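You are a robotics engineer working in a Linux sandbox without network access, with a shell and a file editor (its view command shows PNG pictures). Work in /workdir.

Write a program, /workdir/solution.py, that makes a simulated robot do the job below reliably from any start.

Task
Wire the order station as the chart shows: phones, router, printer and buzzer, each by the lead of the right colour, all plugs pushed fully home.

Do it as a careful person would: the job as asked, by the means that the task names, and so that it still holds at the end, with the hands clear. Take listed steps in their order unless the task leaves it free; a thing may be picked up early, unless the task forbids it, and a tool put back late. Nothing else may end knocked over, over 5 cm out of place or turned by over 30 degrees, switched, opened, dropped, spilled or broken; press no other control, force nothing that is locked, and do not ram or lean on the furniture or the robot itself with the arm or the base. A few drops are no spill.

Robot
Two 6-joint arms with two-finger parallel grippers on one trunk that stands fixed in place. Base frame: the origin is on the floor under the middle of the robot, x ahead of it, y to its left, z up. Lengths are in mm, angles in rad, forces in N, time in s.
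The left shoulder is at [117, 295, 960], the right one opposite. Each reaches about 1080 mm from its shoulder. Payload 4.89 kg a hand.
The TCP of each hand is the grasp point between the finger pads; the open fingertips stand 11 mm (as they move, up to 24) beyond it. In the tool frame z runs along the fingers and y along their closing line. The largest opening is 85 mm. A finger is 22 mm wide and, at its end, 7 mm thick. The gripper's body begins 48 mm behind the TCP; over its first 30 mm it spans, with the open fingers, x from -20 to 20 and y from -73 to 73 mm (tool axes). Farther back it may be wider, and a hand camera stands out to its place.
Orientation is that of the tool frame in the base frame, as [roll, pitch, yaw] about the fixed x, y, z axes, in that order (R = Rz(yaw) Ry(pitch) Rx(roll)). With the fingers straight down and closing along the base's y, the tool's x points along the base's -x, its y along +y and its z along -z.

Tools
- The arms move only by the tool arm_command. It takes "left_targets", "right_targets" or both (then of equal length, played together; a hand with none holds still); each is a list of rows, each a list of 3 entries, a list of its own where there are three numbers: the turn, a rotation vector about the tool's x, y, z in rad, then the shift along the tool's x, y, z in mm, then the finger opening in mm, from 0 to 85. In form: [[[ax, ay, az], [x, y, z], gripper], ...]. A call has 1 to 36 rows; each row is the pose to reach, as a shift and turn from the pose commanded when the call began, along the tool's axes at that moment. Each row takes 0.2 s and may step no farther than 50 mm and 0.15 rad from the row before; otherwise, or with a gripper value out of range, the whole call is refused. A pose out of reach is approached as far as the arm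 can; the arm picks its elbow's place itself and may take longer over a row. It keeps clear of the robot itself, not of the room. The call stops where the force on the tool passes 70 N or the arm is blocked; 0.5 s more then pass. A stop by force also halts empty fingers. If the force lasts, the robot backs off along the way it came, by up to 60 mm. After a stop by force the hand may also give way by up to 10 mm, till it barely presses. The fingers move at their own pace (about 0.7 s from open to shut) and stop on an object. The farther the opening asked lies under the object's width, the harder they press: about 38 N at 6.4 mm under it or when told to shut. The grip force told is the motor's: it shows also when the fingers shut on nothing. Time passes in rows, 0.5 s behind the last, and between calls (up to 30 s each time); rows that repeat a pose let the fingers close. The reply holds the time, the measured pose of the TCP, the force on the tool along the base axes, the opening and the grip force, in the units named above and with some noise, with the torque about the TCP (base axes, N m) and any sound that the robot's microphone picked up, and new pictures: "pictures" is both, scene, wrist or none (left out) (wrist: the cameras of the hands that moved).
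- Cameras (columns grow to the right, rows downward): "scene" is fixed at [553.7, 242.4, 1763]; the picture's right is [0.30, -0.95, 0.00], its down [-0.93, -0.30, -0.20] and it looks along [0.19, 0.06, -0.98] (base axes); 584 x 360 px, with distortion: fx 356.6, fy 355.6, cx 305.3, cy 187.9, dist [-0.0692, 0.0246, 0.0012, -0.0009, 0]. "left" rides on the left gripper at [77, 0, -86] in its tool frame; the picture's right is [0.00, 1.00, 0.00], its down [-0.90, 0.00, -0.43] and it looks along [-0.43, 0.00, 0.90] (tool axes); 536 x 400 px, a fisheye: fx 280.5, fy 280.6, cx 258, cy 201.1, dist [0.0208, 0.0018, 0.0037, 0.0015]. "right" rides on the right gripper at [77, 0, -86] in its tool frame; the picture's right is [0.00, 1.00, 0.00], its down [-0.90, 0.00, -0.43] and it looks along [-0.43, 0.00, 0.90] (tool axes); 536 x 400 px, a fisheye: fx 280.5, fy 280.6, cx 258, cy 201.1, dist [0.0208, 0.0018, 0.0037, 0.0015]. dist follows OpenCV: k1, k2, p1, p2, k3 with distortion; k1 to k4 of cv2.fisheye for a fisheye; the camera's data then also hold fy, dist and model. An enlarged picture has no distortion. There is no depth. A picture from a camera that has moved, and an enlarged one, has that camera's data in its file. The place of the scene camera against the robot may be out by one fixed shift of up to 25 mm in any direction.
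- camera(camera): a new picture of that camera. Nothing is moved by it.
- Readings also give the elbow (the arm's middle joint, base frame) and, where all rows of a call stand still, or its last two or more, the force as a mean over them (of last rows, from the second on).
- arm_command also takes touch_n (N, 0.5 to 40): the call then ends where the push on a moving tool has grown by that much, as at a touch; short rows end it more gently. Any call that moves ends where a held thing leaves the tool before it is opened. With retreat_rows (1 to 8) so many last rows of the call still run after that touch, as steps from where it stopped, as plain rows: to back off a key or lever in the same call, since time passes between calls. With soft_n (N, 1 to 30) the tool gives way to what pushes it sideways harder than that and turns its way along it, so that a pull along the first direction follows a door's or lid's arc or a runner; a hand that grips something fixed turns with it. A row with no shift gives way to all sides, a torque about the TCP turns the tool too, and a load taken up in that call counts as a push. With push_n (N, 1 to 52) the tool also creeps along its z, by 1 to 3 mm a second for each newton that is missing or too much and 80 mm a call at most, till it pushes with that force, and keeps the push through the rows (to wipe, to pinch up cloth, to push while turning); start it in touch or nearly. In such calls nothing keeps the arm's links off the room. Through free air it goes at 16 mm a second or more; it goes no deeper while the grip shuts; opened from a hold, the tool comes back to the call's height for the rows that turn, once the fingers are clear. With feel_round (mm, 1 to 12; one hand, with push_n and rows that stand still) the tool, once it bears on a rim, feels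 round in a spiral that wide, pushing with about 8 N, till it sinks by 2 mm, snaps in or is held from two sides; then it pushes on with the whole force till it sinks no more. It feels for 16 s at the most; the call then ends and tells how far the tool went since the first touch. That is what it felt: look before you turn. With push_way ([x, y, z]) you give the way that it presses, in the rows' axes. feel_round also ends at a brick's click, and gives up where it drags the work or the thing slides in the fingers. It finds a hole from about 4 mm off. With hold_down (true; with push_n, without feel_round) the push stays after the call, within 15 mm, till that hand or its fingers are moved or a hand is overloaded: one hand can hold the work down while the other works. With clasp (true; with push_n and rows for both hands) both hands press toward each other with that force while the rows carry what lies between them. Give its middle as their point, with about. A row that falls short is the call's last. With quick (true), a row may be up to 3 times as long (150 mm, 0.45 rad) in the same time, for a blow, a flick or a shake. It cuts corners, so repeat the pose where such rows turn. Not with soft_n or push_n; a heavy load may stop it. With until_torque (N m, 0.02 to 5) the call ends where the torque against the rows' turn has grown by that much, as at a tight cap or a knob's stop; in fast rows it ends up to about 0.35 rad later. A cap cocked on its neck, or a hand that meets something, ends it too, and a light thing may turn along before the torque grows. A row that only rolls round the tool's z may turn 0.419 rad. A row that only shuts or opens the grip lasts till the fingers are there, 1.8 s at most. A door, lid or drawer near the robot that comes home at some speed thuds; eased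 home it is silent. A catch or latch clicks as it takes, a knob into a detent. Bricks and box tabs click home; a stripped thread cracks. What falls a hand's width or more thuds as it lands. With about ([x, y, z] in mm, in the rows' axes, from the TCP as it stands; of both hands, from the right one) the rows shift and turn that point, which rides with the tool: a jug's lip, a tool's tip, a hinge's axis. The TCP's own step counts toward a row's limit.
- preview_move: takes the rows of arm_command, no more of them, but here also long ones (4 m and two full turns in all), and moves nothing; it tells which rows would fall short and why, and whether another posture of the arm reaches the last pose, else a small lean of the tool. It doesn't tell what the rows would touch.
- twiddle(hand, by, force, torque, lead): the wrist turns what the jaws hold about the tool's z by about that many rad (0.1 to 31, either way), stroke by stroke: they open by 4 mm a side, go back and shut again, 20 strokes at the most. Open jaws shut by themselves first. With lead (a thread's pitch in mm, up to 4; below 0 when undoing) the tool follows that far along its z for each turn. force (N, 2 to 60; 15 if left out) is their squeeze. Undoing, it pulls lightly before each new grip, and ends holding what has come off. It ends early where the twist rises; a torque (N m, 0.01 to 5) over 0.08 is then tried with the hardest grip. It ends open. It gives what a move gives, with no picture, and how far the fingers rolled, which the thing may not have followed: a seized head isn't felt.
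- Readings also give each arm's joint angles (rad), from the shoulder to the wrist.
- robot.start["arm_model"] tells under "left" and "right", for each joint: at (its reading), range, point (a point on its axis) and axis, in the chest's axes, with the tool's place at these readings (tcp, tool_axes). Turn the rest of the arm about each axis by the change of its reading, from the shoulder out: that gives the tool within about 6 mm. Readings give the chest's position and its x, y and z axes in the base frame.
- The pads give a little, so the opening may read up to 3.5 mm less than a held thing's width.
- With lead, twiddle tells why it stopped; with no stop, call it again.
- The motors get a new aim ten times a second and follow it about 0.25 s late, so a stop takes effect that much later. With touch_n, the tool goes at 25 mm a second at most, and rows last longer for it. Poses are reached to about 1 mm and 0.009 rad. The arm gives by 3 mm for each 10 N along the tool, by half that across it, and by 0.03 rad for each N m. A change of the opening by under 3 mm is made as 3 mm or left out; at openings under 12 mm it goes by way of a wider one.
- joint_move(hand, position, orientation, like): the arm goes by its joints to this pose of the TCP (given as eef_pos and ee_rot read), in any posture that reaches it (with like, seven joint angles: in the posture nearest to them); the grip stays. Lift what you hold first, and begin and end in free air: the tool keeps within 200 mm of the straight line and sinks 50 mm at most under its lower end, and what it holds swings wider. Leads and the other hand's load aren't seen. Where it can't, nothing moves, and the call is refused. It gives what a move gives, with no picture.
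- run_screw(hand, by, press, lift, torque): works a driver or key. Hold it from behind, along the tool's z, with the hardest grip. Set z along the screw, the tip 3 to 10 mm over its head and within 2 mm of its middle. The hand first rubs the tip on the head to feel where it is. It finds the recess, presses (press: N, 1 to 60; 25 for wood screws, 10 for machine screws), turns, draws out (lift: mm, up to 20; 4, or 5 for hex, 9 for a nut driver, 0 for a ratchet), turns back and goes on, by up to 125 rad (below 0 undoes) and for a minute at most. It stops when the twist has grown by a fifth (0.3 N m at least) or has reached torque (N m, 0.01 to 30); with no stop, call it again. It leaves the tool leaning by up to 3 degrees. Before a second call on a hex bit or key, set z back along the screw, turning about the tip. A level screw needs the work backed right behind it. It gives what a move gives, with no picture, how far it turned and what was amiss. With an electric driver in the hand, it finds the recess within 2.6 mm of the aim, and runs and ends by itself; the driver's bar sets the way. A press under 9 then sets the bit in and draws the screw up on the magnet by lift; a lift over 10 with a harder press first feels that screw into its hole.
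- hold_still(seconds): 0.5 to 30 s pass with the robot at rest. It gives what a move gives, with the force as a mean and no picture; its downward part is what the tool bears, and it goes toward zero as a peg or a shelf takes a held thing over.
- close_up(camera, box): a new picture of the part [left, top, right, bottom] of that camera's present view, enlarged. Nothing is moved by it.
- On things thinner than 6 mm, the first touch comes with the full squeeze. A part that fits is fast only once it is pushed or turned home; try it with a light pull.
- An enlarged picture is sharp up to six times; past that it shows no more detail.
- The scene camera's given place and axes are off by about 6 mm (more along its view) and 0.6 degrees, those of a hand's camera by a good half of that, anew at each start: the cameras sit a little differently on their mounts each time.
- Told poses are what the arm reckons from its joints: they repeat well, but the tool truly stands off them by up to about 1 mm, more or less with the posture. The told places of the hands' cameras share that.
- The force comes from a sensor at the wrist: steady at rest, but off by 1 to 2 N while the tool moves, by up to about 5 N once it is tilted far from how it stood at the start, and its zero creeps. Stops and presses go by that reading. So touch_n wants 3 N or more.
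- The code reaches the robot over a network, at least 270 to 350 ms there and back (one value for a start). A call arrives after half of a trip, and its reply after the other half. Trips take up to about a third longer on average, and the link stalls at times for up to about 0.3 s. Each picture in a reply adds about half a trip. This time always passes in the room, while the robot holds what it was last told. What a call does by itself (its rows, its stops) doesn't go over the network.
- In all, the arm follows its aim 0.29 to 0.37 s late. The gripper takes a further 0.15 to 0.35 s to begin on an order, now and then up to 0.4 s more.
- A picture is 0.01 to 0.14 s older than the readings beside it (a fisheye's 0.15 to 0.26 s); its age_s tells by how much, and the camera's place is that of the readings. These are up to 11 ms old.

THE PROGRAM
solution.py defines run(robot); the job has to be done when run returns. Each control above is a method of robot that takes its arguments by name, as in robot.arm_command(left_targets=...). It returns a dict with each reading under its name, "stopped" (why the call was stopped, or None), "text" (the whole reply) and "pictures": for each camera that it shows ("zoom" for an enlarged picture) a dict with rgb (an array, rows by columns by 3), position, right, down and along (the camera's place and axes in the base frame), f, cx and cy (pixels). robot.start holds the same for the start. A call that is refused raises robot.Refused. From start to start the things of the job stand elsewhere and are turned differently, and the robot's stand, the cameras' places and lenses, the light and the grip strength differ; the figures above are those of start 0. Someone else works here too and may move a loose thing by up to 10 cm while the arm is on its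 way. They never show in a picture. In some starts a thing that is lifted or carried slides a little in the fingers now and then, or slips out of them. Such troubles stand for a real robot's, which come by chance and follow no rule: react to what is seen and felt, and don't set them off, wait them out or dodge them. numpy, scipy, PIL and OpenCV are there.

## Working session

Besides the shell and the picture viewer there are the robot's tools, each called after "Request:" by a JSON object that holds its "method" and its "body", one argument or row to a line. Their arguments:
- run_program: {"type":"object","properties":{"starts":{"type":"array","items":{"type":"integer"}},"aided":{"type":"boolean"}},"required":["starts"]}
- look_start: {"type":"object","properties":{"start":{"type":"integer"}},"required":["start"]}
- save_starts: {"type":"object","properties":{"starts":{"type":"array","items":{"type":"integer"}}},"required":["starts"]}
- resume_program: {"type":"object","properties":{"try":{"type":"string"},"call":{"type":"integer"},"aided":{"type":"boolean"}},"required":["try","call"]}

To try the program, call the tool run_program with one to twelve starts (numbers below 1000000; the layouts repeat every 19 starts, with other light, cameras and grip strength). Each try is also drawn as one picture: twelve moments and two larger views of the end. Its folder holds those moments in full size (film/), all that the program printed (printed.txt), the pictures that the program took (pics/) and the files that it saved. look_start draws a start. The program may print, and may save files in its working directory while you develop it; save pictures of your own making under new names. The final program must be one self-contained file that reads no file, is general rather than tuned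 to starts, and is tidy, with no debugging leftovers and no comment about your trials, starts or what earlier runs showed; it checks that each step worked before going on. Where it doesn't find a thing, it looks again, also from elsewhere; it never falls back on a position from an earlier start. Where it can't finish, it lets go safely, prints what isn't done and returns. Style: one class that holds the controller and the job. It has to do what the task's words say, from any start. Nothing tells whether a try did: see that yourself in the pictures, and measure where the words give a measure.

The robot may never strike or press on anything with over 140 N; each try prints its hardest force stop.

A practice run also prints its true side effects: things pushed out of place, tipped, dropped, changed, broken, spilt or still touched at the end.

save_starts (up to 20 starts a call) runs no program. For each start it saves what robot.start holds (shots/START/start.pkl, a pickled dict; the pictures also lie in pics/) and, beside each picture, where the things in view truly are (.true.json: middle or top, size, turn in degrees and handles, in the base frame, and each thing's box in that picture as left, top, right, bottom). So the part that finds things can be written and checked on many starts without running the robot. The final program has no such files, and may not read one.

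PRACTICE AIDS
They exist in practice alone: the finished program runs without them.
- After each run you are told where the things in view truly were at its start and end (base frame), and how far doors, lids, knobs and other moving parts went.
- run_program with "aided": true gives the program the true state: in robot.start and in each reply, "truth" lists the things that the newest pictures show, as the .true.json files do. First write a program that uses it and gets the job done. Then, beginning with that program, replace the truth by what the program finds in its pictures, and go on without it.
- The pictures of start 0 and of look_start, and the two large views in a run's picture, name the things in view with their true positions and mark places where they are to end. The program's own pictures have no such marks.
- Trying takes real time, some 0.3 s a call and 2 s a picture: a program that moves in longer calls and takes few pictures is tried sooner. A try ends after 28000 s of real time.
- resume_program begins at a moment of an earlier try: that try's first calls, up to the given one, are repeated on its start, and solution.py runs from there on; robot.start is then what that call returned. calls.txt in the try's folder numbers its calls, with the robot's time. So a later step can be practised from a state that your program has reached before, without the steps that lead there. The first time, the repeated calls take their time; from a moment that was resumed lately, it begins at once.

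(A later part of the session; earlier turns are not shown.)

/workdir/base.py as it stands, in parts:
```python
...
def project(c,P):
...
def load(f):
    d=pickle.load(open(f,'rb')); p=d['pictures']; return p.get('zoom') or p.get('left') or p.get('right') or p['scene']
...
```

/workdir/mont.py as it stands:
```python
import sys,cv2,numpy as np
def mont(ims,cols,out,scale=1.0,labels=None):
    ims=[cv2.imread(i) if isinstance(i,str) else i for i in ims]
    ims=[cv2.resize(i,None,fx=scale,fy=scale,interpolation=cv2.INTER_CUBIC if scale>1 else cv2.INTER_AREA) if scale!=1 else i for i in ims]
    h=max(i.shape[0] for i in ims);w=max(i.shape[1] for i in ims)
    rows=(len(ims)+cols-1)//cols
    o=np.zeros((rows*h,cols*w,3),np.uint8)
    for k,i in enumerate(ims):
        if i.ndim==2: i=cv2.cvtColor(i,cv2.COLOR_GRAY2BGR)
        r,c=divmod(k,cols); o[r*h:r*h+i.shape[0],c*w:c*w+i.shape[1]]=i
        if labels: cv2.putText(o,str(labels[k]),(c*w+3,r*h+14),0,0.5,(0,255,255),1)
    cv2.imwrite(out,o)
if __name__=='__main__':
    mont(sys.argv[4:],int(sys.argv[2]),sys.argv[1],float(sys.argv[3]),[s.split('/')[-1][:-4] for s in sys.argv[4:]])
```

View /workdir/v/a.png

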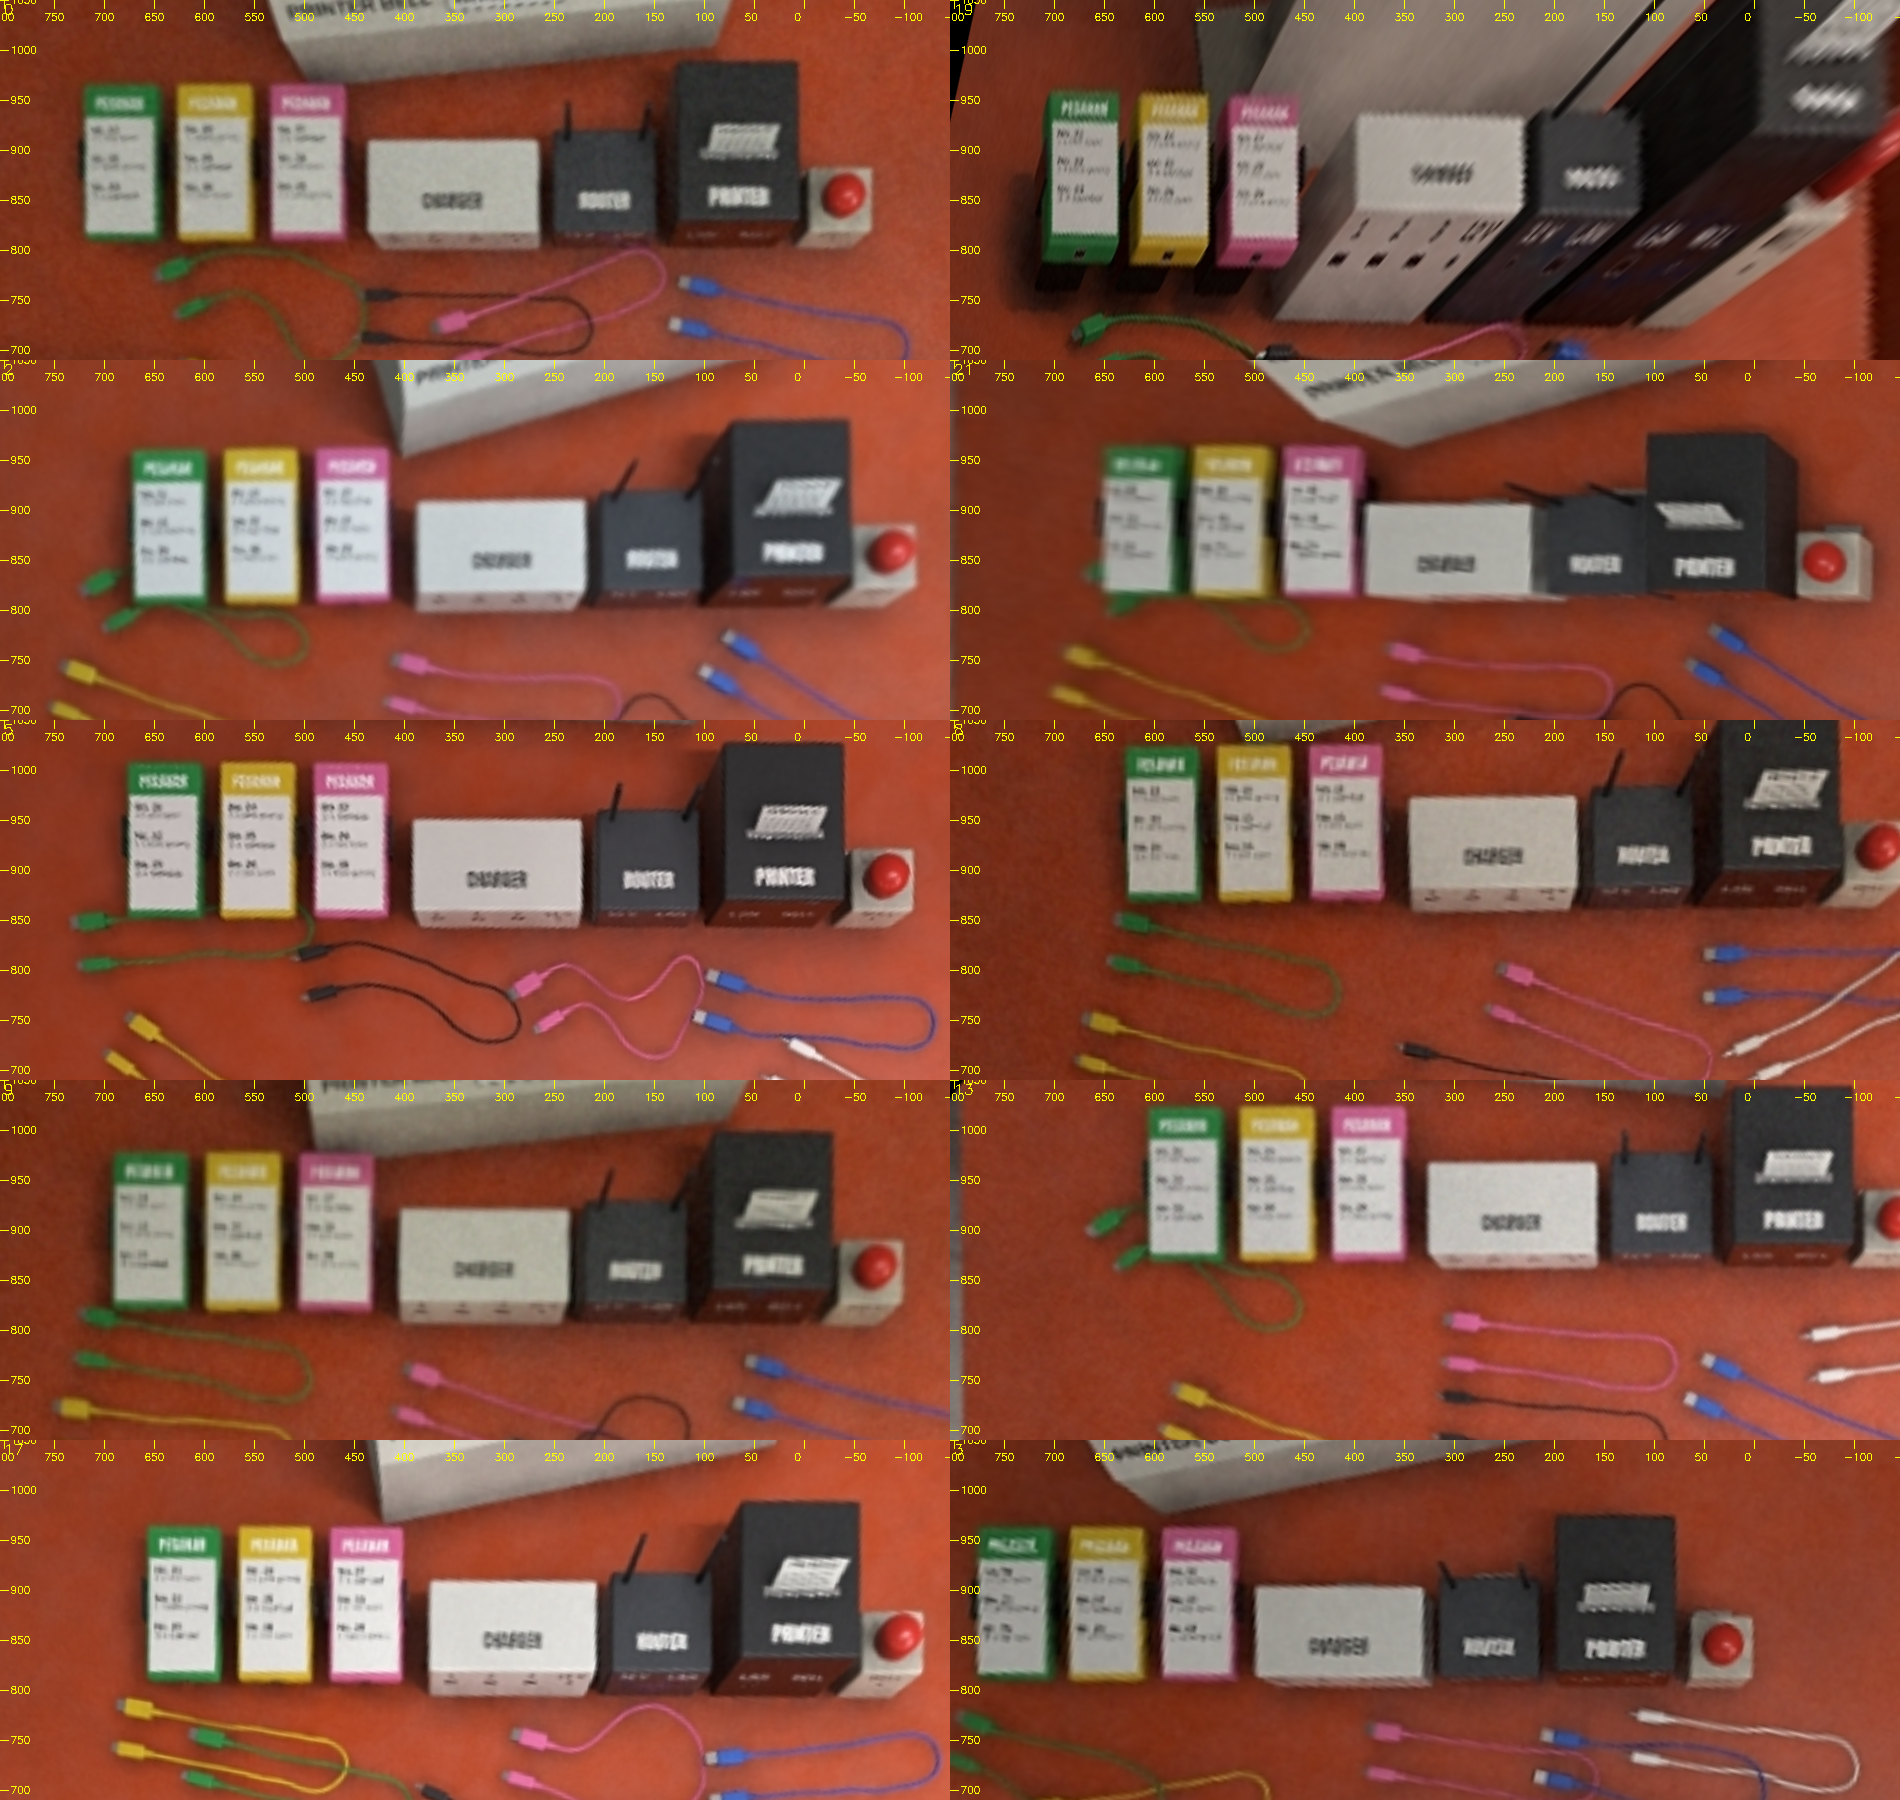

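```bash
cd /workdir; cat > t.py <<'E'
from base import *
import json,collections
S=collections.defaultdict(list)
for i in range(38):
    d=pickle.load(open(f'shots/{i}/start.pkl','rb'))
    for cam in('left','right'):
        c=d['pictures'][cam]; im=c['rgb'].astype(float)
        for t in json.load(open(f'shots/{i}/pics/000_{cam}.true.json'))['things']:
            if 'plug' not in t['name']: continue
            P=np.array(t['centre'])+[0,0,4]; uv=project(c,P); x,y=np.round(uv).astype(int)
            if not(40<x<496 and 20<y<235): continue
            S[t['name'][:-5]].append(im[y-1:y+2,x-1:x+2].reshape(-1,3).mean(0))
        m=(im[...,0]>1.6*im[...,1])&(im[...,0]>60)&(im[...,2]<im[...,1]); S['table'].append(np.median(im[m],0))
        S['floor'].append(np.median(im[20:80,200:340].reshape(-1,3),0))
for k,v in S.items():
    v=np.array(v); L=np.log(v+8)
    f=np.c_[L[:,0]-L[:,1],L[:,2]-L[:,1],v.max(1)]
    print(k,len(v),'R/G',np.percentile(f[:,0],[0,5,50,95,100]).round(2),'B/G',np.percentile(f[:,1],[0,5,50,95,100]).round(2),'max',np.percentile(f[:,2],[0,5,50,95,100]).round())
E
python3 t.py; python3 -c "
from mont import *
mont([f'shots/{i}/pics/000_{s}.png' for i in (11,14,15,18,12,13) for s in ['left','right']],4,'v/a.png',0.9,[f'{i}{s}' for i in (11,14,15,18,12,13) for s in 'lr'])
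"
```

```text
yellow 16 R/G [0.1  0.13 0.22 0.33 0.36] B/G [-1.39 -1.38 -1.28 -1.16 -1.12] max [143. 155. 183. 239. 255.]
pink 37 R/G [0.58 0.59 0.71 0.78 0.87] B/G [0.05 0.18 0.31 0.38 0.41] max [159. 165. 204. 243. 253.]
black 73 R/G [-0.03  0.08  0.32  0.65  0.78] B/G [-0.46 -0.29 -0.1   0.01  0.05] max [ 40.  42.  64. 117. 150.]
blue 30 R/G [-0.61 -0.58 -0.45 -0.24 -0.16] B/G [0.5  0.51 0.61 0.65 0.7 ] max [133. 136. 160. 203. 207.]
table 76 R/G [0.7  0.75 0.82 0.87 0.88] B/G [-0.55 -0.51 -0.44 -0.37 -0.33] max [122. 135. 168. 196. 213.]
floor 76 R/G [-0.09 -0.04  0.04  0.57  0.67] B/G [-0.26 -0.13 -0.04  0.02  0.06] max [ 99. 118. 148. 182. 216.]
green 3 R/G [-0.84 -0.82 -0.63 -0.44 -0.42] B/G [-0.67 -0.67 -0.62 -0.59 -0.59] max [133. 134. 145. 152. 153.]
```

View /workdir/v/a.png

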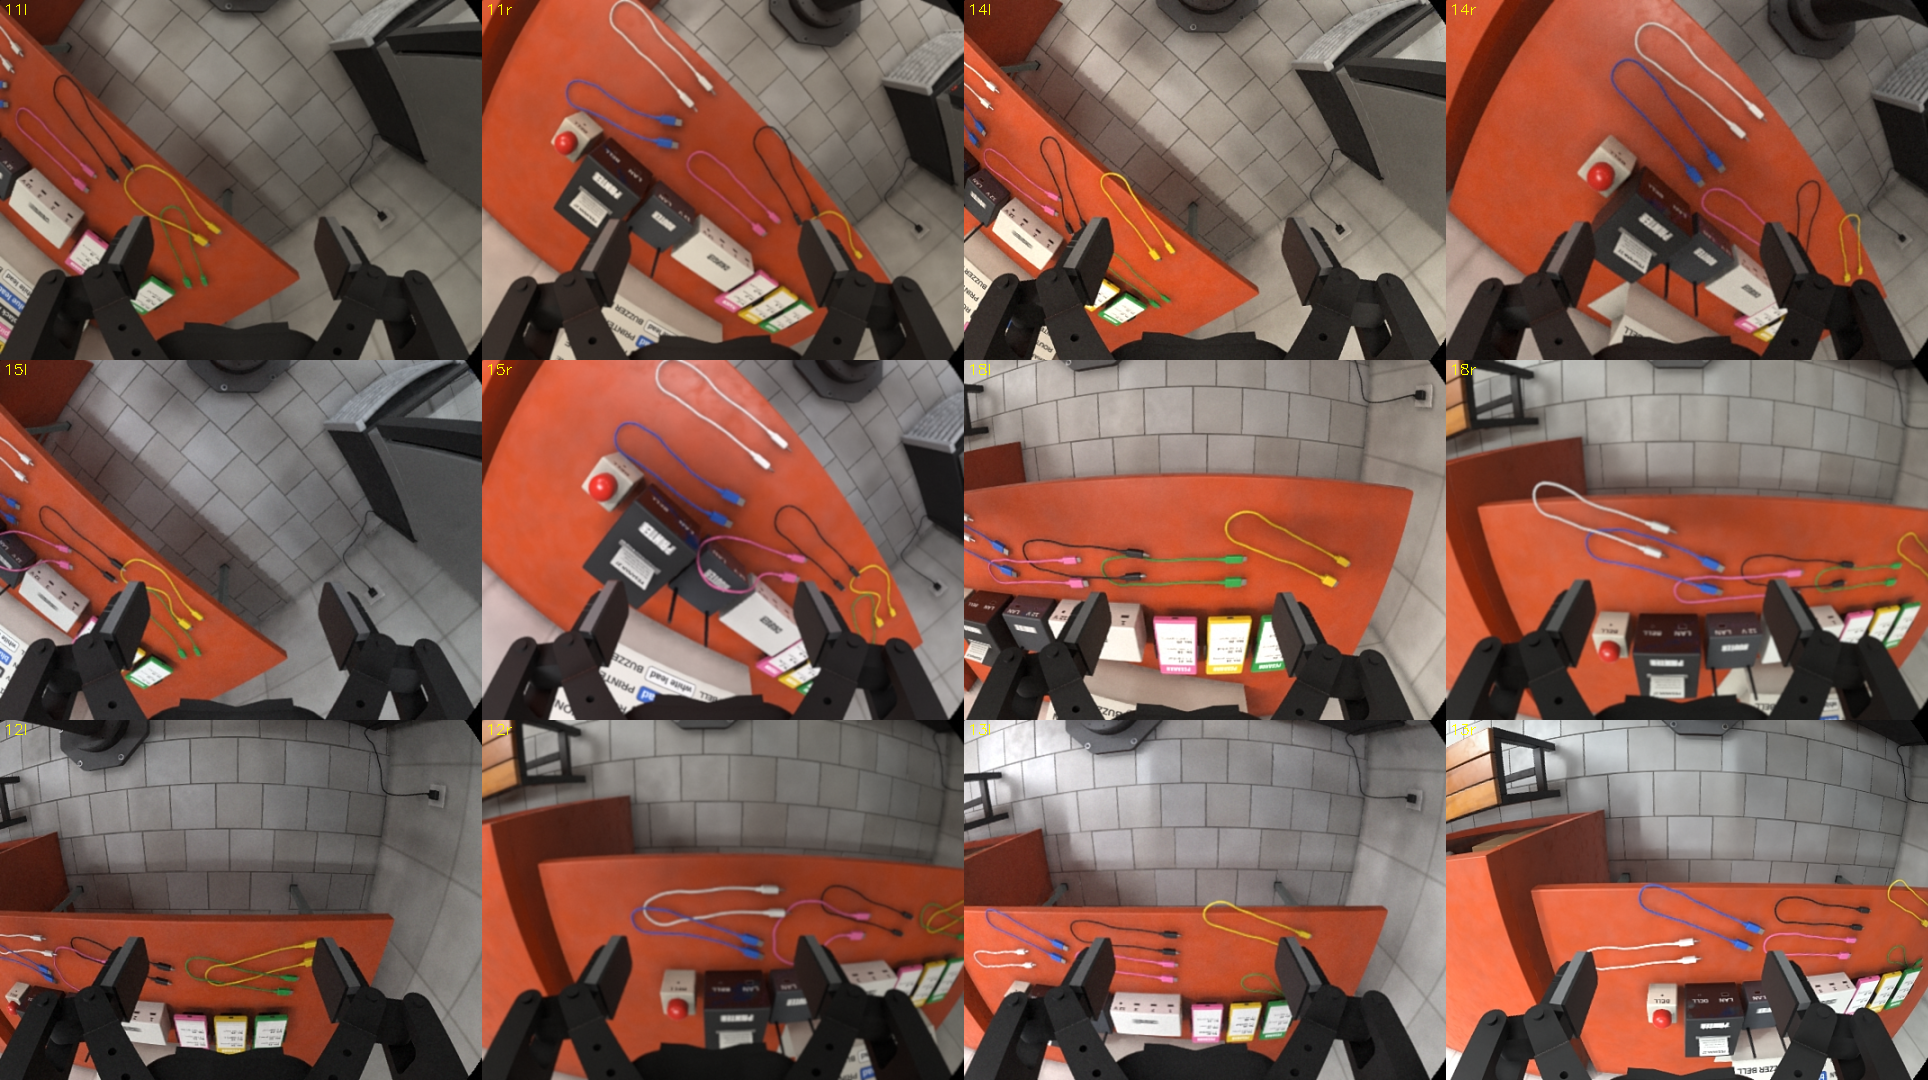

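```bash
cd /workdir; mkdir -p src; cat > src/a_head.py <<'E'
"""Wires the order station: six leads, twelve plugs, each pushed home and checked.

Lengths are in mm and angles in rad.  The job is planned in the station's frame: its origin lies
on the counter at the foot of the devices' fronts, x runs into the sockets, y along the row to
the left and z up.  A hand's pose is [x, y, z, yaw, lean, tilt], taken at the fingertips: yaw is
the way a held plug points, lean a roll about that way, and tilt lays the hand back from it.
"""
import itertools

import cv2
import numpy as np
from scipy.optimize import least_squares
from scipy.spatial.transform import Rotation

# The chart: each lead's colour, then the sockets of its right and its left end.
CHART = {
    "green": ("charger 2", "green phone"),
    "yellow": ("charger 3", "yellow phone"),
    "pink": ("charger 1", "pink phone"),
    "black": ("router 12 V", "charger 12 V"),
    "blue": ("printer LAN", "router LAN"),
    "white": ("buzzer BELL", "printer BELL"),
}
# Each socket's kind and its place along the row.
SOCKETS = {
    "green phone": ("usb-c", 330.0), "yellow phone": ("usb-c", 239.0), "pink phone": ("usb-c", 148.0),
    "charger 1": ("usb-a", 60.0), "charger 2": ("usb-a", 20.0), "charger 3": ("usb-a", -20.0),
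    "charger 12 V": ("barrel", -60.0), "router 12 V": ("barrel", -123.0), "router LAN": ("lan", -167.0),
    "printer LAN": ("lan", -239.0), "printer BELL": ("jack", -293.0), "buzzer BELL": ("jack", -371.0),
}
SOCKET_HEIGHT = 38.0
# Each kind: width and height of the housing; length, width and height of the pin; size of the hole.
KINDS = {
    "usb-a": dict(w=17.0, h=10.0, pin=(9.0, 12.0, 4.5), hole=(13.6, 5.9), round=False),
    "usb-c": dict(w=13.0, h=9.0, pin=(6.5, 8.3, 2.5), hole=(9.8, 3.8), round=False),
    "barrel": dict(w=12.0, h=12.0, pin=(9.5, 5.5, 5.5), hole=(6.8, 6.8), round=True),
    "lan": dict(w=15.0, h=12.0, pin=(13.0, 11.7, 8.0), hole=(13.1, 9.1), round=False),
    "jack": dict(w=11.0, h=11.0, pin=(14.0, 3.5, 3.5), hole=(4.6, 4.6), round=True),
}
HOUSING, BOOT, EDGE = 28.0, 10.0, 2.2   # a housing's length, its boot's length, the radius of its edges
FINGERTIP = 23.6                        # beyond the TCP, with the fingers nearly shut
COUNTER = 740.0                         # a counter's usual height; the search begins there

TABLE, GREEN, YELLOW, PINK, BLUE, LIGHT, DARK, OTHER = range(8)
PAINT = dict(green=GREEN, yellow=YELLOW, pink=PINK, blue=BLUE, white=LIGHT, black=DARK)
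# Level patches by which the station is known: paint, x from and to, y from and to, z.
PATCHES = [(paint, 124, 148, y - 34, y + 34, 44) for paint, y in ((GREEN, 330), (YELLOW, 239), (PINK, 148))]
PATCHES += [(LIGHT, 8, 118, y - 31, y + 31, 44) for y in (330, 239, 148)]
PATCHES += [(LIGHT, 2, 88, -80, 80, 66), (DARK, 2, 98, -193, -97, 66), (DARK, 2, 148, -322, -210, 105),
            (LIGHT, 1, 9, -399, -343, 66), (TABLE, -70, -6, -420, 380, 0), (TABLE, 0, 150, 420, 460, 0)]


def rot(axis, angle):
    return Rotation.from_euler(axis, angle).as_matrix()


def heading(yaw):
    return np.array([np.cos(yaw), np.sin(yaw), 0.0])


def wrap(angle):
    return (angle + np.pi) % (2 * np.pi) - np.pi


def view_of(picture):
    """A picture with its camera's place and axes as arrays."""
    view = dict(picture)
    view["position"] = np.array(picture["position"], float)
    view["axes"] = np.array([picture[k] for k in ("right", "down", "along")], float)
    return view


def project(view, points):
    """The pixels at which points show; those behind the camera land far outside the picture."""
    x, y, z = np.moveaxis((np.asarray(points, float) - view["position"]) @ view["axes"].T, -1, 0)
    if view.get("model") == "fisheye":
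        r = np.hypot(x, y) + 1e-9
        t = np.arctan2(r, z)
        scale = t * np.polyval([*view["dist"][::-1], 1.0], t * t) / r
        x, y = x * scale, y * scale
    else:
        x, y = (np.clip(v / np.maximum(z, 1e-3), -20, 20) for v in (x, y))
        if view.get("dist") is not None:
            k1, k2, p1, p2, k3 = view["dist"]
            r2 = np.minimum(x * x + y * y, 2.0)
            scale = np.polyval([k3, k2, k1, 1.0], r2)
            x, y = (x * scale + 2 * p1 * x * y + p2 * (r2 + 2 * x * x),
                    y * scale + 2 * p2 * x * y + p1 * (r2 + 2 * y * y))
    return np.stack([view["cx"] + view["f"] * x, view["cy"] + view.get("fy", view["f"]) * y], -1)


def rays(view, pixels):
    """Unit directions through pixels of a picture without distortion."""
    flat = (np.asarray(pixels, float) - [view["cx"], view["cy"]]) / view["f"]
    way = np.concatenate([flat, np.ones_like(flat[..., :1])], -1) @ view["axes"]
    return way / np.linalg.norm(way, axis=-1, keepdims=True)


def sample(image, pixels, outside=0, smooth=True):
    """An image's values at a two-dimensional array of pixels."""
    pixels = pixels.astype(np.float32)
    return cv2.remap(image, pixels[..., 0], pixels[..., 1], cv2.INTER_LINEAR if smooth else cv2.INTER_NEAREST,
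                     borderValue=outside)


def grid(*spans):
    """All combinations of the given values, one axis of the result for each of them."""
    return np.stack(np.meshgrid(*spans, indexing="ij"), -1).astype(float)


def paints(rgb):
    """Sorts each pixel into the counter's orange, a lead's colour, light, dark or none of these."""
    soft = cv2.GaussianBlur(rgb.astype(np.float32), (0, 0), 0.7)
    hue, sat, value = cv2.split(cv2.cvtColor(soft, cv2.COLOR_RGB2HSV))
    orange = ((hue < 28) | (hue > 357)) & (sat > 0.36)
    level = np.median(value[orange & (value > 50)]) if (orange & (value > 50)).mean() > 0.02 else 150.0
    out = np.full(hue.shape, OTHER, np.uint8)
    out[orange] = TABLE
    out[(sat < 0.27) & (value > 0.62 * level)] = LIGHT
    out[value < level * np.interp(sat, [0.35, 0.7], [0.55, 0.3])] = DARK
    for paint, low, high, least in ((YELLOW, 31, 66, 0.5), (GREEN, 75, 175, 0.33), (BLUE, 200, 262, 0.38),
                                    (PINK, 305, 353, 0.3)):
        out[(hue > low) & (hue < high) & (sat > least) & (value > (0.4 if paint == PINK else 0.2) * level)] = paint
    return out


def locate_station(views):
    """The station's rough place [x, y, z, yaw] in the base frame, and how well it fits (0 to 1)."""
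    labelled = [(view, paints(view["rgb"])) for view in views]

    def seen(paint, points):
        return sum(sample((label == paint).astype(np.float32), project(view, points)) for view, label in labelled)

    spots = [grid(np.linspace(x0 + 3, x1 - 3, 3), np.linspace(y0 + 3, y1 - 3, 5), z).reshape(-1, 3)
             for _, x0, x1, y0, y1, z in PATCHES]
    weights = [2.0 if patch[0] in (GREEN, YELLOW, PINK) else 1.0 for patch in PATCHES]
    cell, rim = 10.0, 52
    xs, ys = np.arange(-300, 1800, cell), np.arange(-1500, 1500, cell)
    maps = [np.sqrt(seen(patch[0], grid(xs, ys, COUNTER + patch[5])[:, :, 0])) for patch in PATCHES]
    best = (-1.0, None)
    for yaw in np.arange(-1.4, 1.41, 0.035):
        score = 0.0
        for chart, points, weight in zip(maps, spots, weights):
            for i, j, _ in np.rint(points @ rot("z", yaw).T / cell).astype(int):
                score = score + weight * chart[rim + i:len(xs) - rim + i, rim + j:len(ys) - rim + j]
        i, j = np.unravel_index(score.argmax(), score.shape)
        best = max(best, (score[i, j], [xs[rim + i], ys[rim + j], COUNTER, yaw]))
    place = np.array(best[1])
    for step in (6.0, 4.0, 2.0):
        tries = place + grid(*[(-2, -1, 0, 1, 2)] * 4).reshape(-1, 4) * [step, step, step, step / 400]
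        turns = rot("z", tries[:, 3])
        score = sum(weight * seen(patch[0], tries[:, None, :3] + points @ turns.transpose(0, 2, 1)).mean(1)
                    for patch, points, weight in zip(PATCHES, spots, weights))
        place = tries[score > score.max() - 0.1].mean(0)
    return place, score.max() / sum(weights) / len(views)
E
cat > t.py <<'E'
import sys; sys.path.insert(0,'src')
from a_head import *
import pickle,time
for i in range(19):
  for k in (i,i+19):
    d=pickle.load(open(f'shots/{k}/start.pkl','rb'))['pictures']; t=time.time()
    p,s=locate_station([view_of(v) for v in d.values()]); print(k,p[:3].round(),round(np.degrees(p[3]),1),round(s,2),round(time.time()-t,1),end=' | ')
  print()
E
python3 t.py
```

```text
0 [816. 348. 740.] 0.3 0.7 0.3 | 19 [806. 344. 742.] -2.1 0.58 0.3 | 
1 [819. 243. 739.] -0.4 0.72 0.2 | 20 [816. 244. 740.] -0.3 0.61 0.3 | 
2 [816. 300. 738.] -0.3 0.6 0.2 | 21 [813. 292. 747.] -0.4 0.68 0.3 | 
3 [811. 393. 747.] -0.6 0.65 0.2 | 22 [829. 386. 725.] -0.4 0.6 0.3 | 
4 [850. 250. 750.] -1.7 0.56 0.2 | 23 [866. 244. 738.] -1.1 0.52 0.3 | 
5 [853. 307. 748.] -0.3 0.55 0.2 | 24 [886. 301. 734.] -0.7 0.62 0.3 | 
6 [863. 238. 747.] -0.4 0.62 0.2 | 25 [866. 240. 739.] -0.4 0.65 0.3 | 
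7 [864. 294. 748.] -1.3 0.57 0.2 | 26 [861. 299. 743.] -0.6 0.55 0.3 | 
8 [883. 265. 727.] 0.3 0.61 0.2 | 27 [865. 245. 749.] -0.0 0.64 0.3 | 
9 [831. 329. 726.] -0.6 0.6 0.3 | 28 [821. 348. 733.] -0.4 0.61 0.3 | 
10 [823. 288. 743.] -1.1 0.59 0.2 | 29 [813. 291. 740.] -1.1 0.54 0.3 | 
11 [ 698. -440.  754.] -45.6 0.58 0.2 | 30 [ 712. -440.  728.] -44.9 0.43 0.3 | 
12 [814. 343. 736.] -0.9 0.53 0.2 | 31 [816. 346. 736.] -1.4 0.63 0.3 | 
13 [878. 244. 724.] 0.1 0.65 0.2 | 32 [866. 251. 748.] -1.3 0.65 0.3 | 
14 [ 701. -444.  743.] -45.3 0.57 0.2 | 33 [ 710. -439.  748.] -45.8 0.45 0.3 | 
15 [ 714. -443.  743.] -45.8 0.48 0.2 | 34 [ 712. -446.  746.] -46.0 0.44 0.3 | 
16 [813. 341. 744.] -0.6 0.51 0.2 | 35 [825. 344. 739.] -1.1 0.66 0.3 | 
17 [810. 294. 744.] -0.7 0.69 0.2 | 36 [818. 291. 739.] -1.0 0.6 0.3 | 
18 [827. 242. 739.] 0.3 0.6 0.2 | 37 [816. 240. 740.] -0.6 0.73 0.3 | 
```

```bash
cd /workdir; cat > src/b_holes.py <<'E'


def socket_place(name):
    return np.array([0.0, SOCKETS[name][1], SOCKET_HEIGHT])


def hole_pattern(kind, res):
    """A filter that answers to a hole's light rim round its dark inside."""
    w, h = KINDS[kind]["hole"]
    size = [2 * int((side / 2 + 0.9) * res) + 1 for side in (w, h)]
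    a, b = ((np.arange(4 * n) - (4 * n - 1) / 2) / (4 * res) for n in size)
    if KINDS[kind]["round"]:
        depth = np.hypot(a[None], b[:, None]) - w / 2
    else:
        depth = np.maximum(abs(a[None]) - w / 2, abs(b[:, None]) - h / 2)
    rim, inside = (cv2.resize((abs(depth - mid) < 0.33).astype(np.float32), size, interpolation=cv2.INTER_AREA)
                   for mid in (0.33, -0.33))
    return rim / rim.sum() - inside / inside.sum()


def find_holes(view, names, search, play, res=6):
    """Where the named sockets show on the fronts: all shifted by up to search, each by play more."""
    reach = int((search + play + 9) * res)
    steps = np.arange(-reach, reach + 1) / res
    grey = np.log(view["rgb"][..., 1:].sum(2, dtype=np.float32) + 12)
    scores = []
    for name in names:
        pixels = project(view, socket_place(name) + grid(0, steps, steps)[0].transpose(1, 0, 2))
        score = cv2.filter2D(sample(grey, pixels, np.nan), -1, hole_pattern(SOCKETS[name][0], res)) \
            if False else cv2.filter2D(sample(grey, pixels, float(grey.mean())), -1, hole_pattern(SOCKETS[name][0], res))
        scores.append(cv2.GaussianBlur(score, (0, 0), 0.7))
    slack = 2 * int(play * res) + 1
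    joint = sum(cv2.dilate(score, np.ones((slack, slack), np.uint8)) for score in scores)
    joint[np.maximum(abs(steps)[None], abs(steps)[:, None]) > search] = -np.inf
    row, column = np.argwhere(joint > joint.max() - 0.01).mean(0)
    near = np.maximum(abs(np.arange(len(steps)) - column)[None], abs(np.arange(len(steps)) - row)[:, None]) <= slack / 2 + 2
    found = {}
    for name, score in zip(names, scores):
        j, i = np.unravel_index(np.where(near, score, -np.inf).argmax(), score.shape)
        if score[j, i] > 0.25:
            shift = [np.clip((a - c) / (2 * (a + c) - 4 * b - 1e-9), -1, 1) / res
                     for a, b, c in (score[j, i - 1:i + 2], score[j - 1:j + 2, i])]
            found[name] = socket_place(name) + [0, steps[i] + shift[0], steps[j] + shift[1]]
            DEBUG.append((name, round(float(score[j, i]), 2)))
    return found


DEBUG = []


def tool_axes(pose):
    """The tool's axes for a pose [x, y, z, yaw, lean, tilt]."""
    return rot("ZXY", [pose[3], pose[4], -pose[5]]) @ np.diag([-1.0, 1.0, -1.0])
E
cat > src/e_class.py <<'E'


class Wiring:
    """Moves the hands, looks with their cameras and wires the station."""

    def __init__(self, robot):
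        self.robot = robot
        self.reply = robot.start
        self.hands = ("left", "right")
        self.aim = {hand: self.reading(hand) for hand in self.hands}
        self.opening = {hand: 85.0 for hand in self.hands}
        self.station = {}
        self.mount_error = {hand: np.zeros(6) for hand in self.hands}
        self.lens, self.arm = {}, {}
        for hand in self.hands:
            place, axes = self.reading(hand)
            view = view_of(robot.start["pictures"][hand])
            self.lens[hand] = dict(view, position=(view["position"] - place) @ axes, axes=view["axes"] @ axes)
            self.arm[hand] = self.arm_measures(robot.start, hand)

    # ---- Frames and reach

    @staticmethod
    def arm_measures(start, hand):
        """The arm's base point, its sideways offset and the lengths of its links."""
        model = start["arm_model"][hand]
        point, across = np.array(model["point"]), np.array(model["axis"][1])
        flat = point - np.outer(point @ across, across)
        tool = np.array(model["axis"][6])
        wrist = point[6] + tool * ((point[5] - point[6]) @ tool)
        return dict(base=start["chest position"] + point[0] @ np.array(start["chest axes"]),
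                    offset=(wrist - point[0]) @ across, tool=np.linalg.norm(wrist - model["tcp"]),
                    wrist=np.linalg.norm(wrist - point[5]),
                    span=np.linalg.norm(flat[3] - flat[1]) + np.linalg.norm(flat[4] - flat[3]))

    def reading(self, hand):
        """The measured place and axes of the TCP in the base frame."""
        return np.array(self.reply[hand + "_eef_pos"], float), rot("xyz", self.reply[hand + "_ee_rot"])

    def to_base(self, hand, pose):
        station = self.station[hand]
        turn, axes = rot("z", station[3]), tool_axes(pose)
        return station[:3] + turn @ (pose[:3] - FINGERTIP * axes[:, 2]), turn @ axes

    def to_pose(self, hand, place, axes):
        station = self.station[hand]
        turn = rot("z", -station[3])
        yaw, lean, pitch = Rotation.from_matrix(turn @ axes @ np.diag([-1.0, 1.0, -1.0])).as_euler("ZXY")
        return np.array([*(turn @ (place + FINGERTIP * axes[:, 2] - station[:3])), yaw, lean, -pitch])

    def pose(self, hand):
        return self.to_pose(hand, *self.reading(hand))

    def force(self, hand):
        return rot("z", -self.station[hand][3]) @ self.reply[hand + "_force"]

    def posture(self, hand, pose):
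        """How much reach the arm has to spare at a pose, and the way the arm then points."""
        arm = self.arm[hand]
        place, axes = self.to_base(hand, pose)
        wrist = place - arm["tool"] * axes[:, 2] - arm["base"]
        way = np.arctan2(wrist[1], wrist[0]) - np.arcsin(np.clip(arm["offset"] / np.hypot(*wrist[:2]), -1, 1))
        link = np.cross(axes[:, 2], heading(way + np.pi / 2))
        wrist = wrist - arm["wrist"] * link / np.linalg.norm(link)
        distance = np.hypot(wrist @ heading(way), wrist[2])
        return min(arm["span"] - distance, distance - 150), way - self.station[hand][3]

    def spare_reach(self, hand, pose):
        spare, way = self.posture(hand, pose)
        return spare if abs(wrap(pose[3] - way)) < 2.85 else -100.0

    # ---- Moving

    def send(self, hand, targets, **options):
        """Plays TCP targets of the base frame as the rows of one call; tells why it stopped, if it did."""
        place, axes = self.aim[hand]
        rows = [[Rotation.from_matrix(axes.T @ turn).as_rotvec().tolist(), ((to - place) @ axes).tolist(),
                 float(self.opening[hand])] for to, turn in targets]
        self.reply = self.robot.arm_command(**{hand + "_targets": rows}, **options)
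        reached = self.reading(hand)
        free = np.linalg.norm(self.reply[hand + "_force"]) < 3
        astray = free and np.linalg.norm(reached[0] - targets[-1][0]) > 2
        self.aim[hand] = reached if self.reply["stopped"] or astray or "push_n" in options else targets[-1]
        return self.reply["stopped"]

    def steps(self, hand, poses, stride):
        """Poses in small steps from the hand's aim through the given ones, within the wrist's range."""
        path = [self.to_pose(hand, *self.aim[hand])] + [np.array(pose, float) for pose in poses]
        for pose in path:
            way = self.posture(hand, pose)[1]
            pose[3] = way + wrap(pose[3] - way)
        out = []
        for a, b in zip(path, path[1:]):
            turn = np.linalg.norm((b - a)[3:])
            count = max(1, int(np.ceil(max((np.linalg.norm((b - a)[:3]) + FINGERTIP * turn) / stride, turn / 0.13))))
            out += [a + (b - a) * k / count for k in range(1, count + 1)]
        return out

    def move(self, hand, *poses, stride=45.0, opening=None, rest=0, **options):
        """Moves through poses, then rests for some rows; tells why it stopped, if it did."""
        if opening is not None:
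            self.opening[hand] = opening
        path = self.steps(hand, poses, stride) if poses else [self.to_pose(hand, *self.aim[hand])]
        path += [path[-1]] * rest
        for part in np.array_split(path, -(-len(path) // (22 if np.ptp(np.array(path)[:, 3]) > 2.6 else 36))):
            stopped = self.send(hand, [self.to_base(hand, pose) for pose in part], **options)
            if stopped:
                return stopped
        return None

    def park(self, hand):
        """Takes a hand up and back in front of its own shoulder."""
        base = self.arm[hand]["base"]
        home = self.to_pose(hand, base + [420, np.sign(base[1]) * 40, 130], tool_axes(np.zeros(6)))
        here = self.pose(hand)
        if np.linalg.norm(here[:3] - home[:3]) > 20:
            self.move(hand, [min(here[0], -60), here[1], max(here[2], 220), *here[3:]], home)

    # ---- Looking

    def corrected(self, view, mount_error, station):
        """A view of the base frame with its camera's mount corrected, in the station's frame."""
        turn = rot("z", station[3])
        position = view["position"] + mount_error[:3] @ view["axes"]
        axes = Rotation.from_rotvec(mount_error[3:]).as_matrix().T @ view["axes"]
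        return dict(view, position=(position - station[:3]) @ turn, axes=axes @ turn, raw=view)

    def camera_at(self, hand, place, axes):
        lens = self.lens[hand]
        view = dict(lens, position=place + axes @ lens["position"], axes=lens["axes"] @ axes.T)
        return self.corrected(view, self.mount_error[hand], self.station[hand])

    def look(self, hand, middle, radius):
        """An enlarged picture of what lies within radius of a point."""
        camera = self.camera_at(hand, *self.reading(hand))
        rows, columns = camera["rgb"].shape[:2]
        half = camera["f"] * np.arctan(radius / np.linalg.norm(middle - camera["position"]))
        centre = np.clip(project(camera, middle), half / 2, [columns - half / 2, rows - half / 2])
        box = np.clip([*(centre - half), *(centre + half)], 0, [columns, rows] * 2)
        picture = self.robot.close_up(camera=hand, box=[int(round(v)) for v in box])["pictures"]["zoom"]
        return self.corrected(view_of(picture), self.mount_error[hand], self.station[hand])

    def viewpoint(self, hand, target, distance, yaw, slope, tilt):
        """The pose from which the camera looks along yaw and down by slope at a target that far away."""
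        pose = np.array([0, 0, 0, yaw, 0, tilt], float)
        camera = target + distance * (np.array([0, 0, np.sin(slope)]) - np.cos(slope) * heading(yaw))
        pose[:3] = camera - tool_axes(pose) @ (self.lens[hand]["position"] - [0, 0, FINGERTIP])
        return pose

    def survey(self, hand, sights):
        """Fits the station's place and the camera's mount to the sockets seen from several sides."""
        seen, rough = [], self.station[hand].copy()

        def misses(x):
            out = [(x[:4] - rough) / [15, 15, 15, 0.02], x[4:] / [3, 3, 3, 0.005, 0.005, 0.005]]
            for raw, name, pixel in seen:
                view = self.corrected(raw, x[4:], x[:4])
                scale = np.linalg.norm(socket_place(name) - view["position"]) / view["f"]
                out.append((project(view, socket_place(name)) - pixel) * scale / 0.3)
            return np.concatenate(out)

        for names, distance, yaw, slope, tilt, search in sights:
            middle = np.mean([socket_place(name) for name in names], 0)
            pose = self.viewpoint(hand, middle, distance, yaw, slope, tilt)
            if self.spare_reach(hand, pose) < 10:
                print("  out of reach", names)
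                continue
            self.move(hand, pose, opening=85, rest=2)
            view = self.look(hand, middle, abs(socket_place(names[0]) - middle)[1] + search + 14)
            found = find_holes(view, names, search, 1 + search / 8)
            seen += [(view["raw"], name, project(view, place)) for name, place in found.items()]
            x = least_squares(misses, np.r_[self.station[hand], self.mount_error[hand]], loss="soft_l1",
                              x_scale=[1, 1, 1, .002, 1, 1, 1, .005, .005, .005]).x
            self.station[hand], self.mount_error[hand] = x[:4], x[4:]
            print(" ", DEBUG, x[:3].round(1), np.degrees(x[3]).round(2), x[4:7].round(1), np.degrees(x[7:]).round(2)); DEBUG.clear()
        r = misses(x)[10:].reshape(-1, 2) * 0.3
        print([(n, *e.round(2).tolist()) for (_, n, _), e in zip(seen, r)])
E
cat > dev.py <<'E'


import os, pickle, time
class Dev(Wiring):
    n = 0
    def look(self, hand, middle, radius, tag=''):
        v = super().look(hand, middle, radius)
        Dev.n += 1
        with open(f'v{Dev.n:03d}{tag}.pkl', 'wb') as f: pickle.dump(dict(v, pose=self.pose(hand), hand=hand, opening=self.reply[hand+'_opening'], station=self.station[hand]), f)
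        return v
    def true_plugs(self, hand):
        out = []
        st = self.station[hand]
        for t in self.robot.camera(camera=hand)['truth']:
            if 'plug' in t['name']:
                out.append((t['name'][:-5], t['size'][0], (np.array(t['centre']) - st[:3]) @ rot('z', st[3]), np.radians(t['yaw'] + 90) - st[3]))
        return out

def run(robot):
    w = Dev(robot); t0 = time.time()
    place, fit = locate_station([view_of(v) for v in robot.start['pictures'].values()])
    for h in w.hands: w.station[h] = place.copy()
    print(place, fit, w.arm)
    h = 'left'
    w.park('right')
    ch = ['charger 1', 'charger 2', 'charger 3', 'charger 12 V']
    w.survey(h, [(ch, 260, 0, 0.7, 0.25, 30), (ch, 220, 0.7, 0.65, 0.25, 25), (ch[:2], 170, -0.7, 0.55, 0.2, 6), (ch[:2], 150, 0, 0.35, 0.5, 4), (ch[:2], 170, 0, 0.8, -0.1, 4),
        (['green phone', 'yellow phone'], 190, 0, 0.55, 0.3, 6), (['yellow phone', 'pink phone'], 190, 0, 0.55, 0.3, 6),
        (['charger 12 V','router 12 V', 'router LAN'], 200, 0, 0.55, 0.3, 5), (['router LAN','printer LAN', 'printer BELL'], 200, 0, 0.55, 0.3, 5), (['printer BELL', 'buzzer BELL'], 190, 0, 0.55, 0.3, 5)])
    print('real', time.time() - t0)
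    w.move(h, w.viewpoint(h, np.array([-110, 0, 0]), 300, 0, 1.4, -0.1), rest=1); w.look(h, np.array([-110, 0, 0]), 160)
    w.move(h, w.viewpoint(h, np.array([-110, 260, 0]), 300, 0, 1.4, -0.1), rest=1); w.look(h, np.array([-110, 260, 0]), 160)
    w.move(h, w.viewpoint(h, np.array([-110, -260, 0]), 300, 0, 1.3, 0.1), rest=1); w.look(h, np.array([-110, -260, 0]), 160)
    colour, sock = {0: ('yellow', 'yellow phone'), 20: ('black', 'charger 12 V'), 36: ('blue', 'router LAN'), 16: ('white', 'printer BELL')}.get(int(os.getcwd().split('start')[-1]))
    K = KINDS[SOCKETS[sock][0]]; tl = K['pin'][0]
    if colour != 'white': w.move(h, [-120, 100, 200, 0, 0, 0])
    else: w.move(h, [-170, -300, 100, 0, 0, 0])
    c = [p for p in w.true_plugs(h) if p[0] == colour and abs(p[1] - K['w']) < .6]; print(c)
    _, _, P, a = min(c, key=lambda p: p[2][0])
    front = P + heading(a) * ((38 + tl) / 2 - tl); g = front - heading(a) * 17; tilt = 0.2
    g = np.array([g[0], g[1], 2.2, a, 0, tilt]); up = np.array([0, 0, 1., 0, 0, 0])
    w.move(h, g + up * 80, opening=K['w'] + 10); w.move(h, g + up * 25, rest=2); w.look(h, front, 30)
    w.move(h, g, stride=12, rest=1); w.move(h, opening=0, rest=1); v = w.look(h, front, 22); g1 = w.pose(h); print('grasp', g1, w.reply[h + '_opening'], w.force(h))
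    w.move(h, g + up * 60, stride=20, rest=1); w.look(h, front + [0, 0, 60], 22)
    S = socket_place(sock); home = np.array([-17, S[1], S[2] + g1[2] - K['h'] / 2, 0, 0, tilt]); X = np.array([1., 0, 0, 0, 0, 0])
    w.move(h, home - X * 60 + up * 25, stride=25); w.move(h, home - X * (tl + 20), rest=1); w.look(h, S - [20, 0, 0], 25)
    for dy, dz in [(0, 0), (1.5, 0), (-1.5, 0), (0, 1.5), (0, -1.5), (3, 0), (0, -3), (-2, 2)]:
        pre = home - X * (tl + 2) + [0, dy, dz, 0, 0, 0]
        w.move(h, pre, stride=10, rest=1); w.look(h, S, 20); p0 = w.pose(h); t1 = w.reply['time_s']
        way = tool_axes(pre).T @ [1, 0, 0]
        w.move(h, rest=2, push_n=28, feel_round=4, push_way=way.tolist())
        print('try', dy, dz, 'from', (p0 - home)[:3].round(1), 'to', (w.pose(h) - home).round(3), 'F', w.force(h).round(1), 'dt', round(w.reply['time_s'] - t1, 1), w.reply['stopped'],
              [l for l in w.reply['text'].split('\n') if not l.startswith(('left_', 'right_', 'chest', 'time'))], w.reply[h + '_opening'])
        if (dy, dz) == (0, 0): w.look(h, S, 20)
        here = w.pose(h); F = []
        for d in (2, 4, 6, 8):
            w.move(h, here - X * d, rest=1); F.append((w.force(h)[0].round(1), (w.pose(h) - home)[0].round(1)))
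            if (dy, dz) != (0, 0): break
        print('   pull', F)
        w.move(h, here - X * (tl + 6), stride=4)
    print('real', time.time() - t0)
E
cat src/a_head.py src/b_holes.py src/e_class.py dev.py > solution.py
```

```text
(no output)
```

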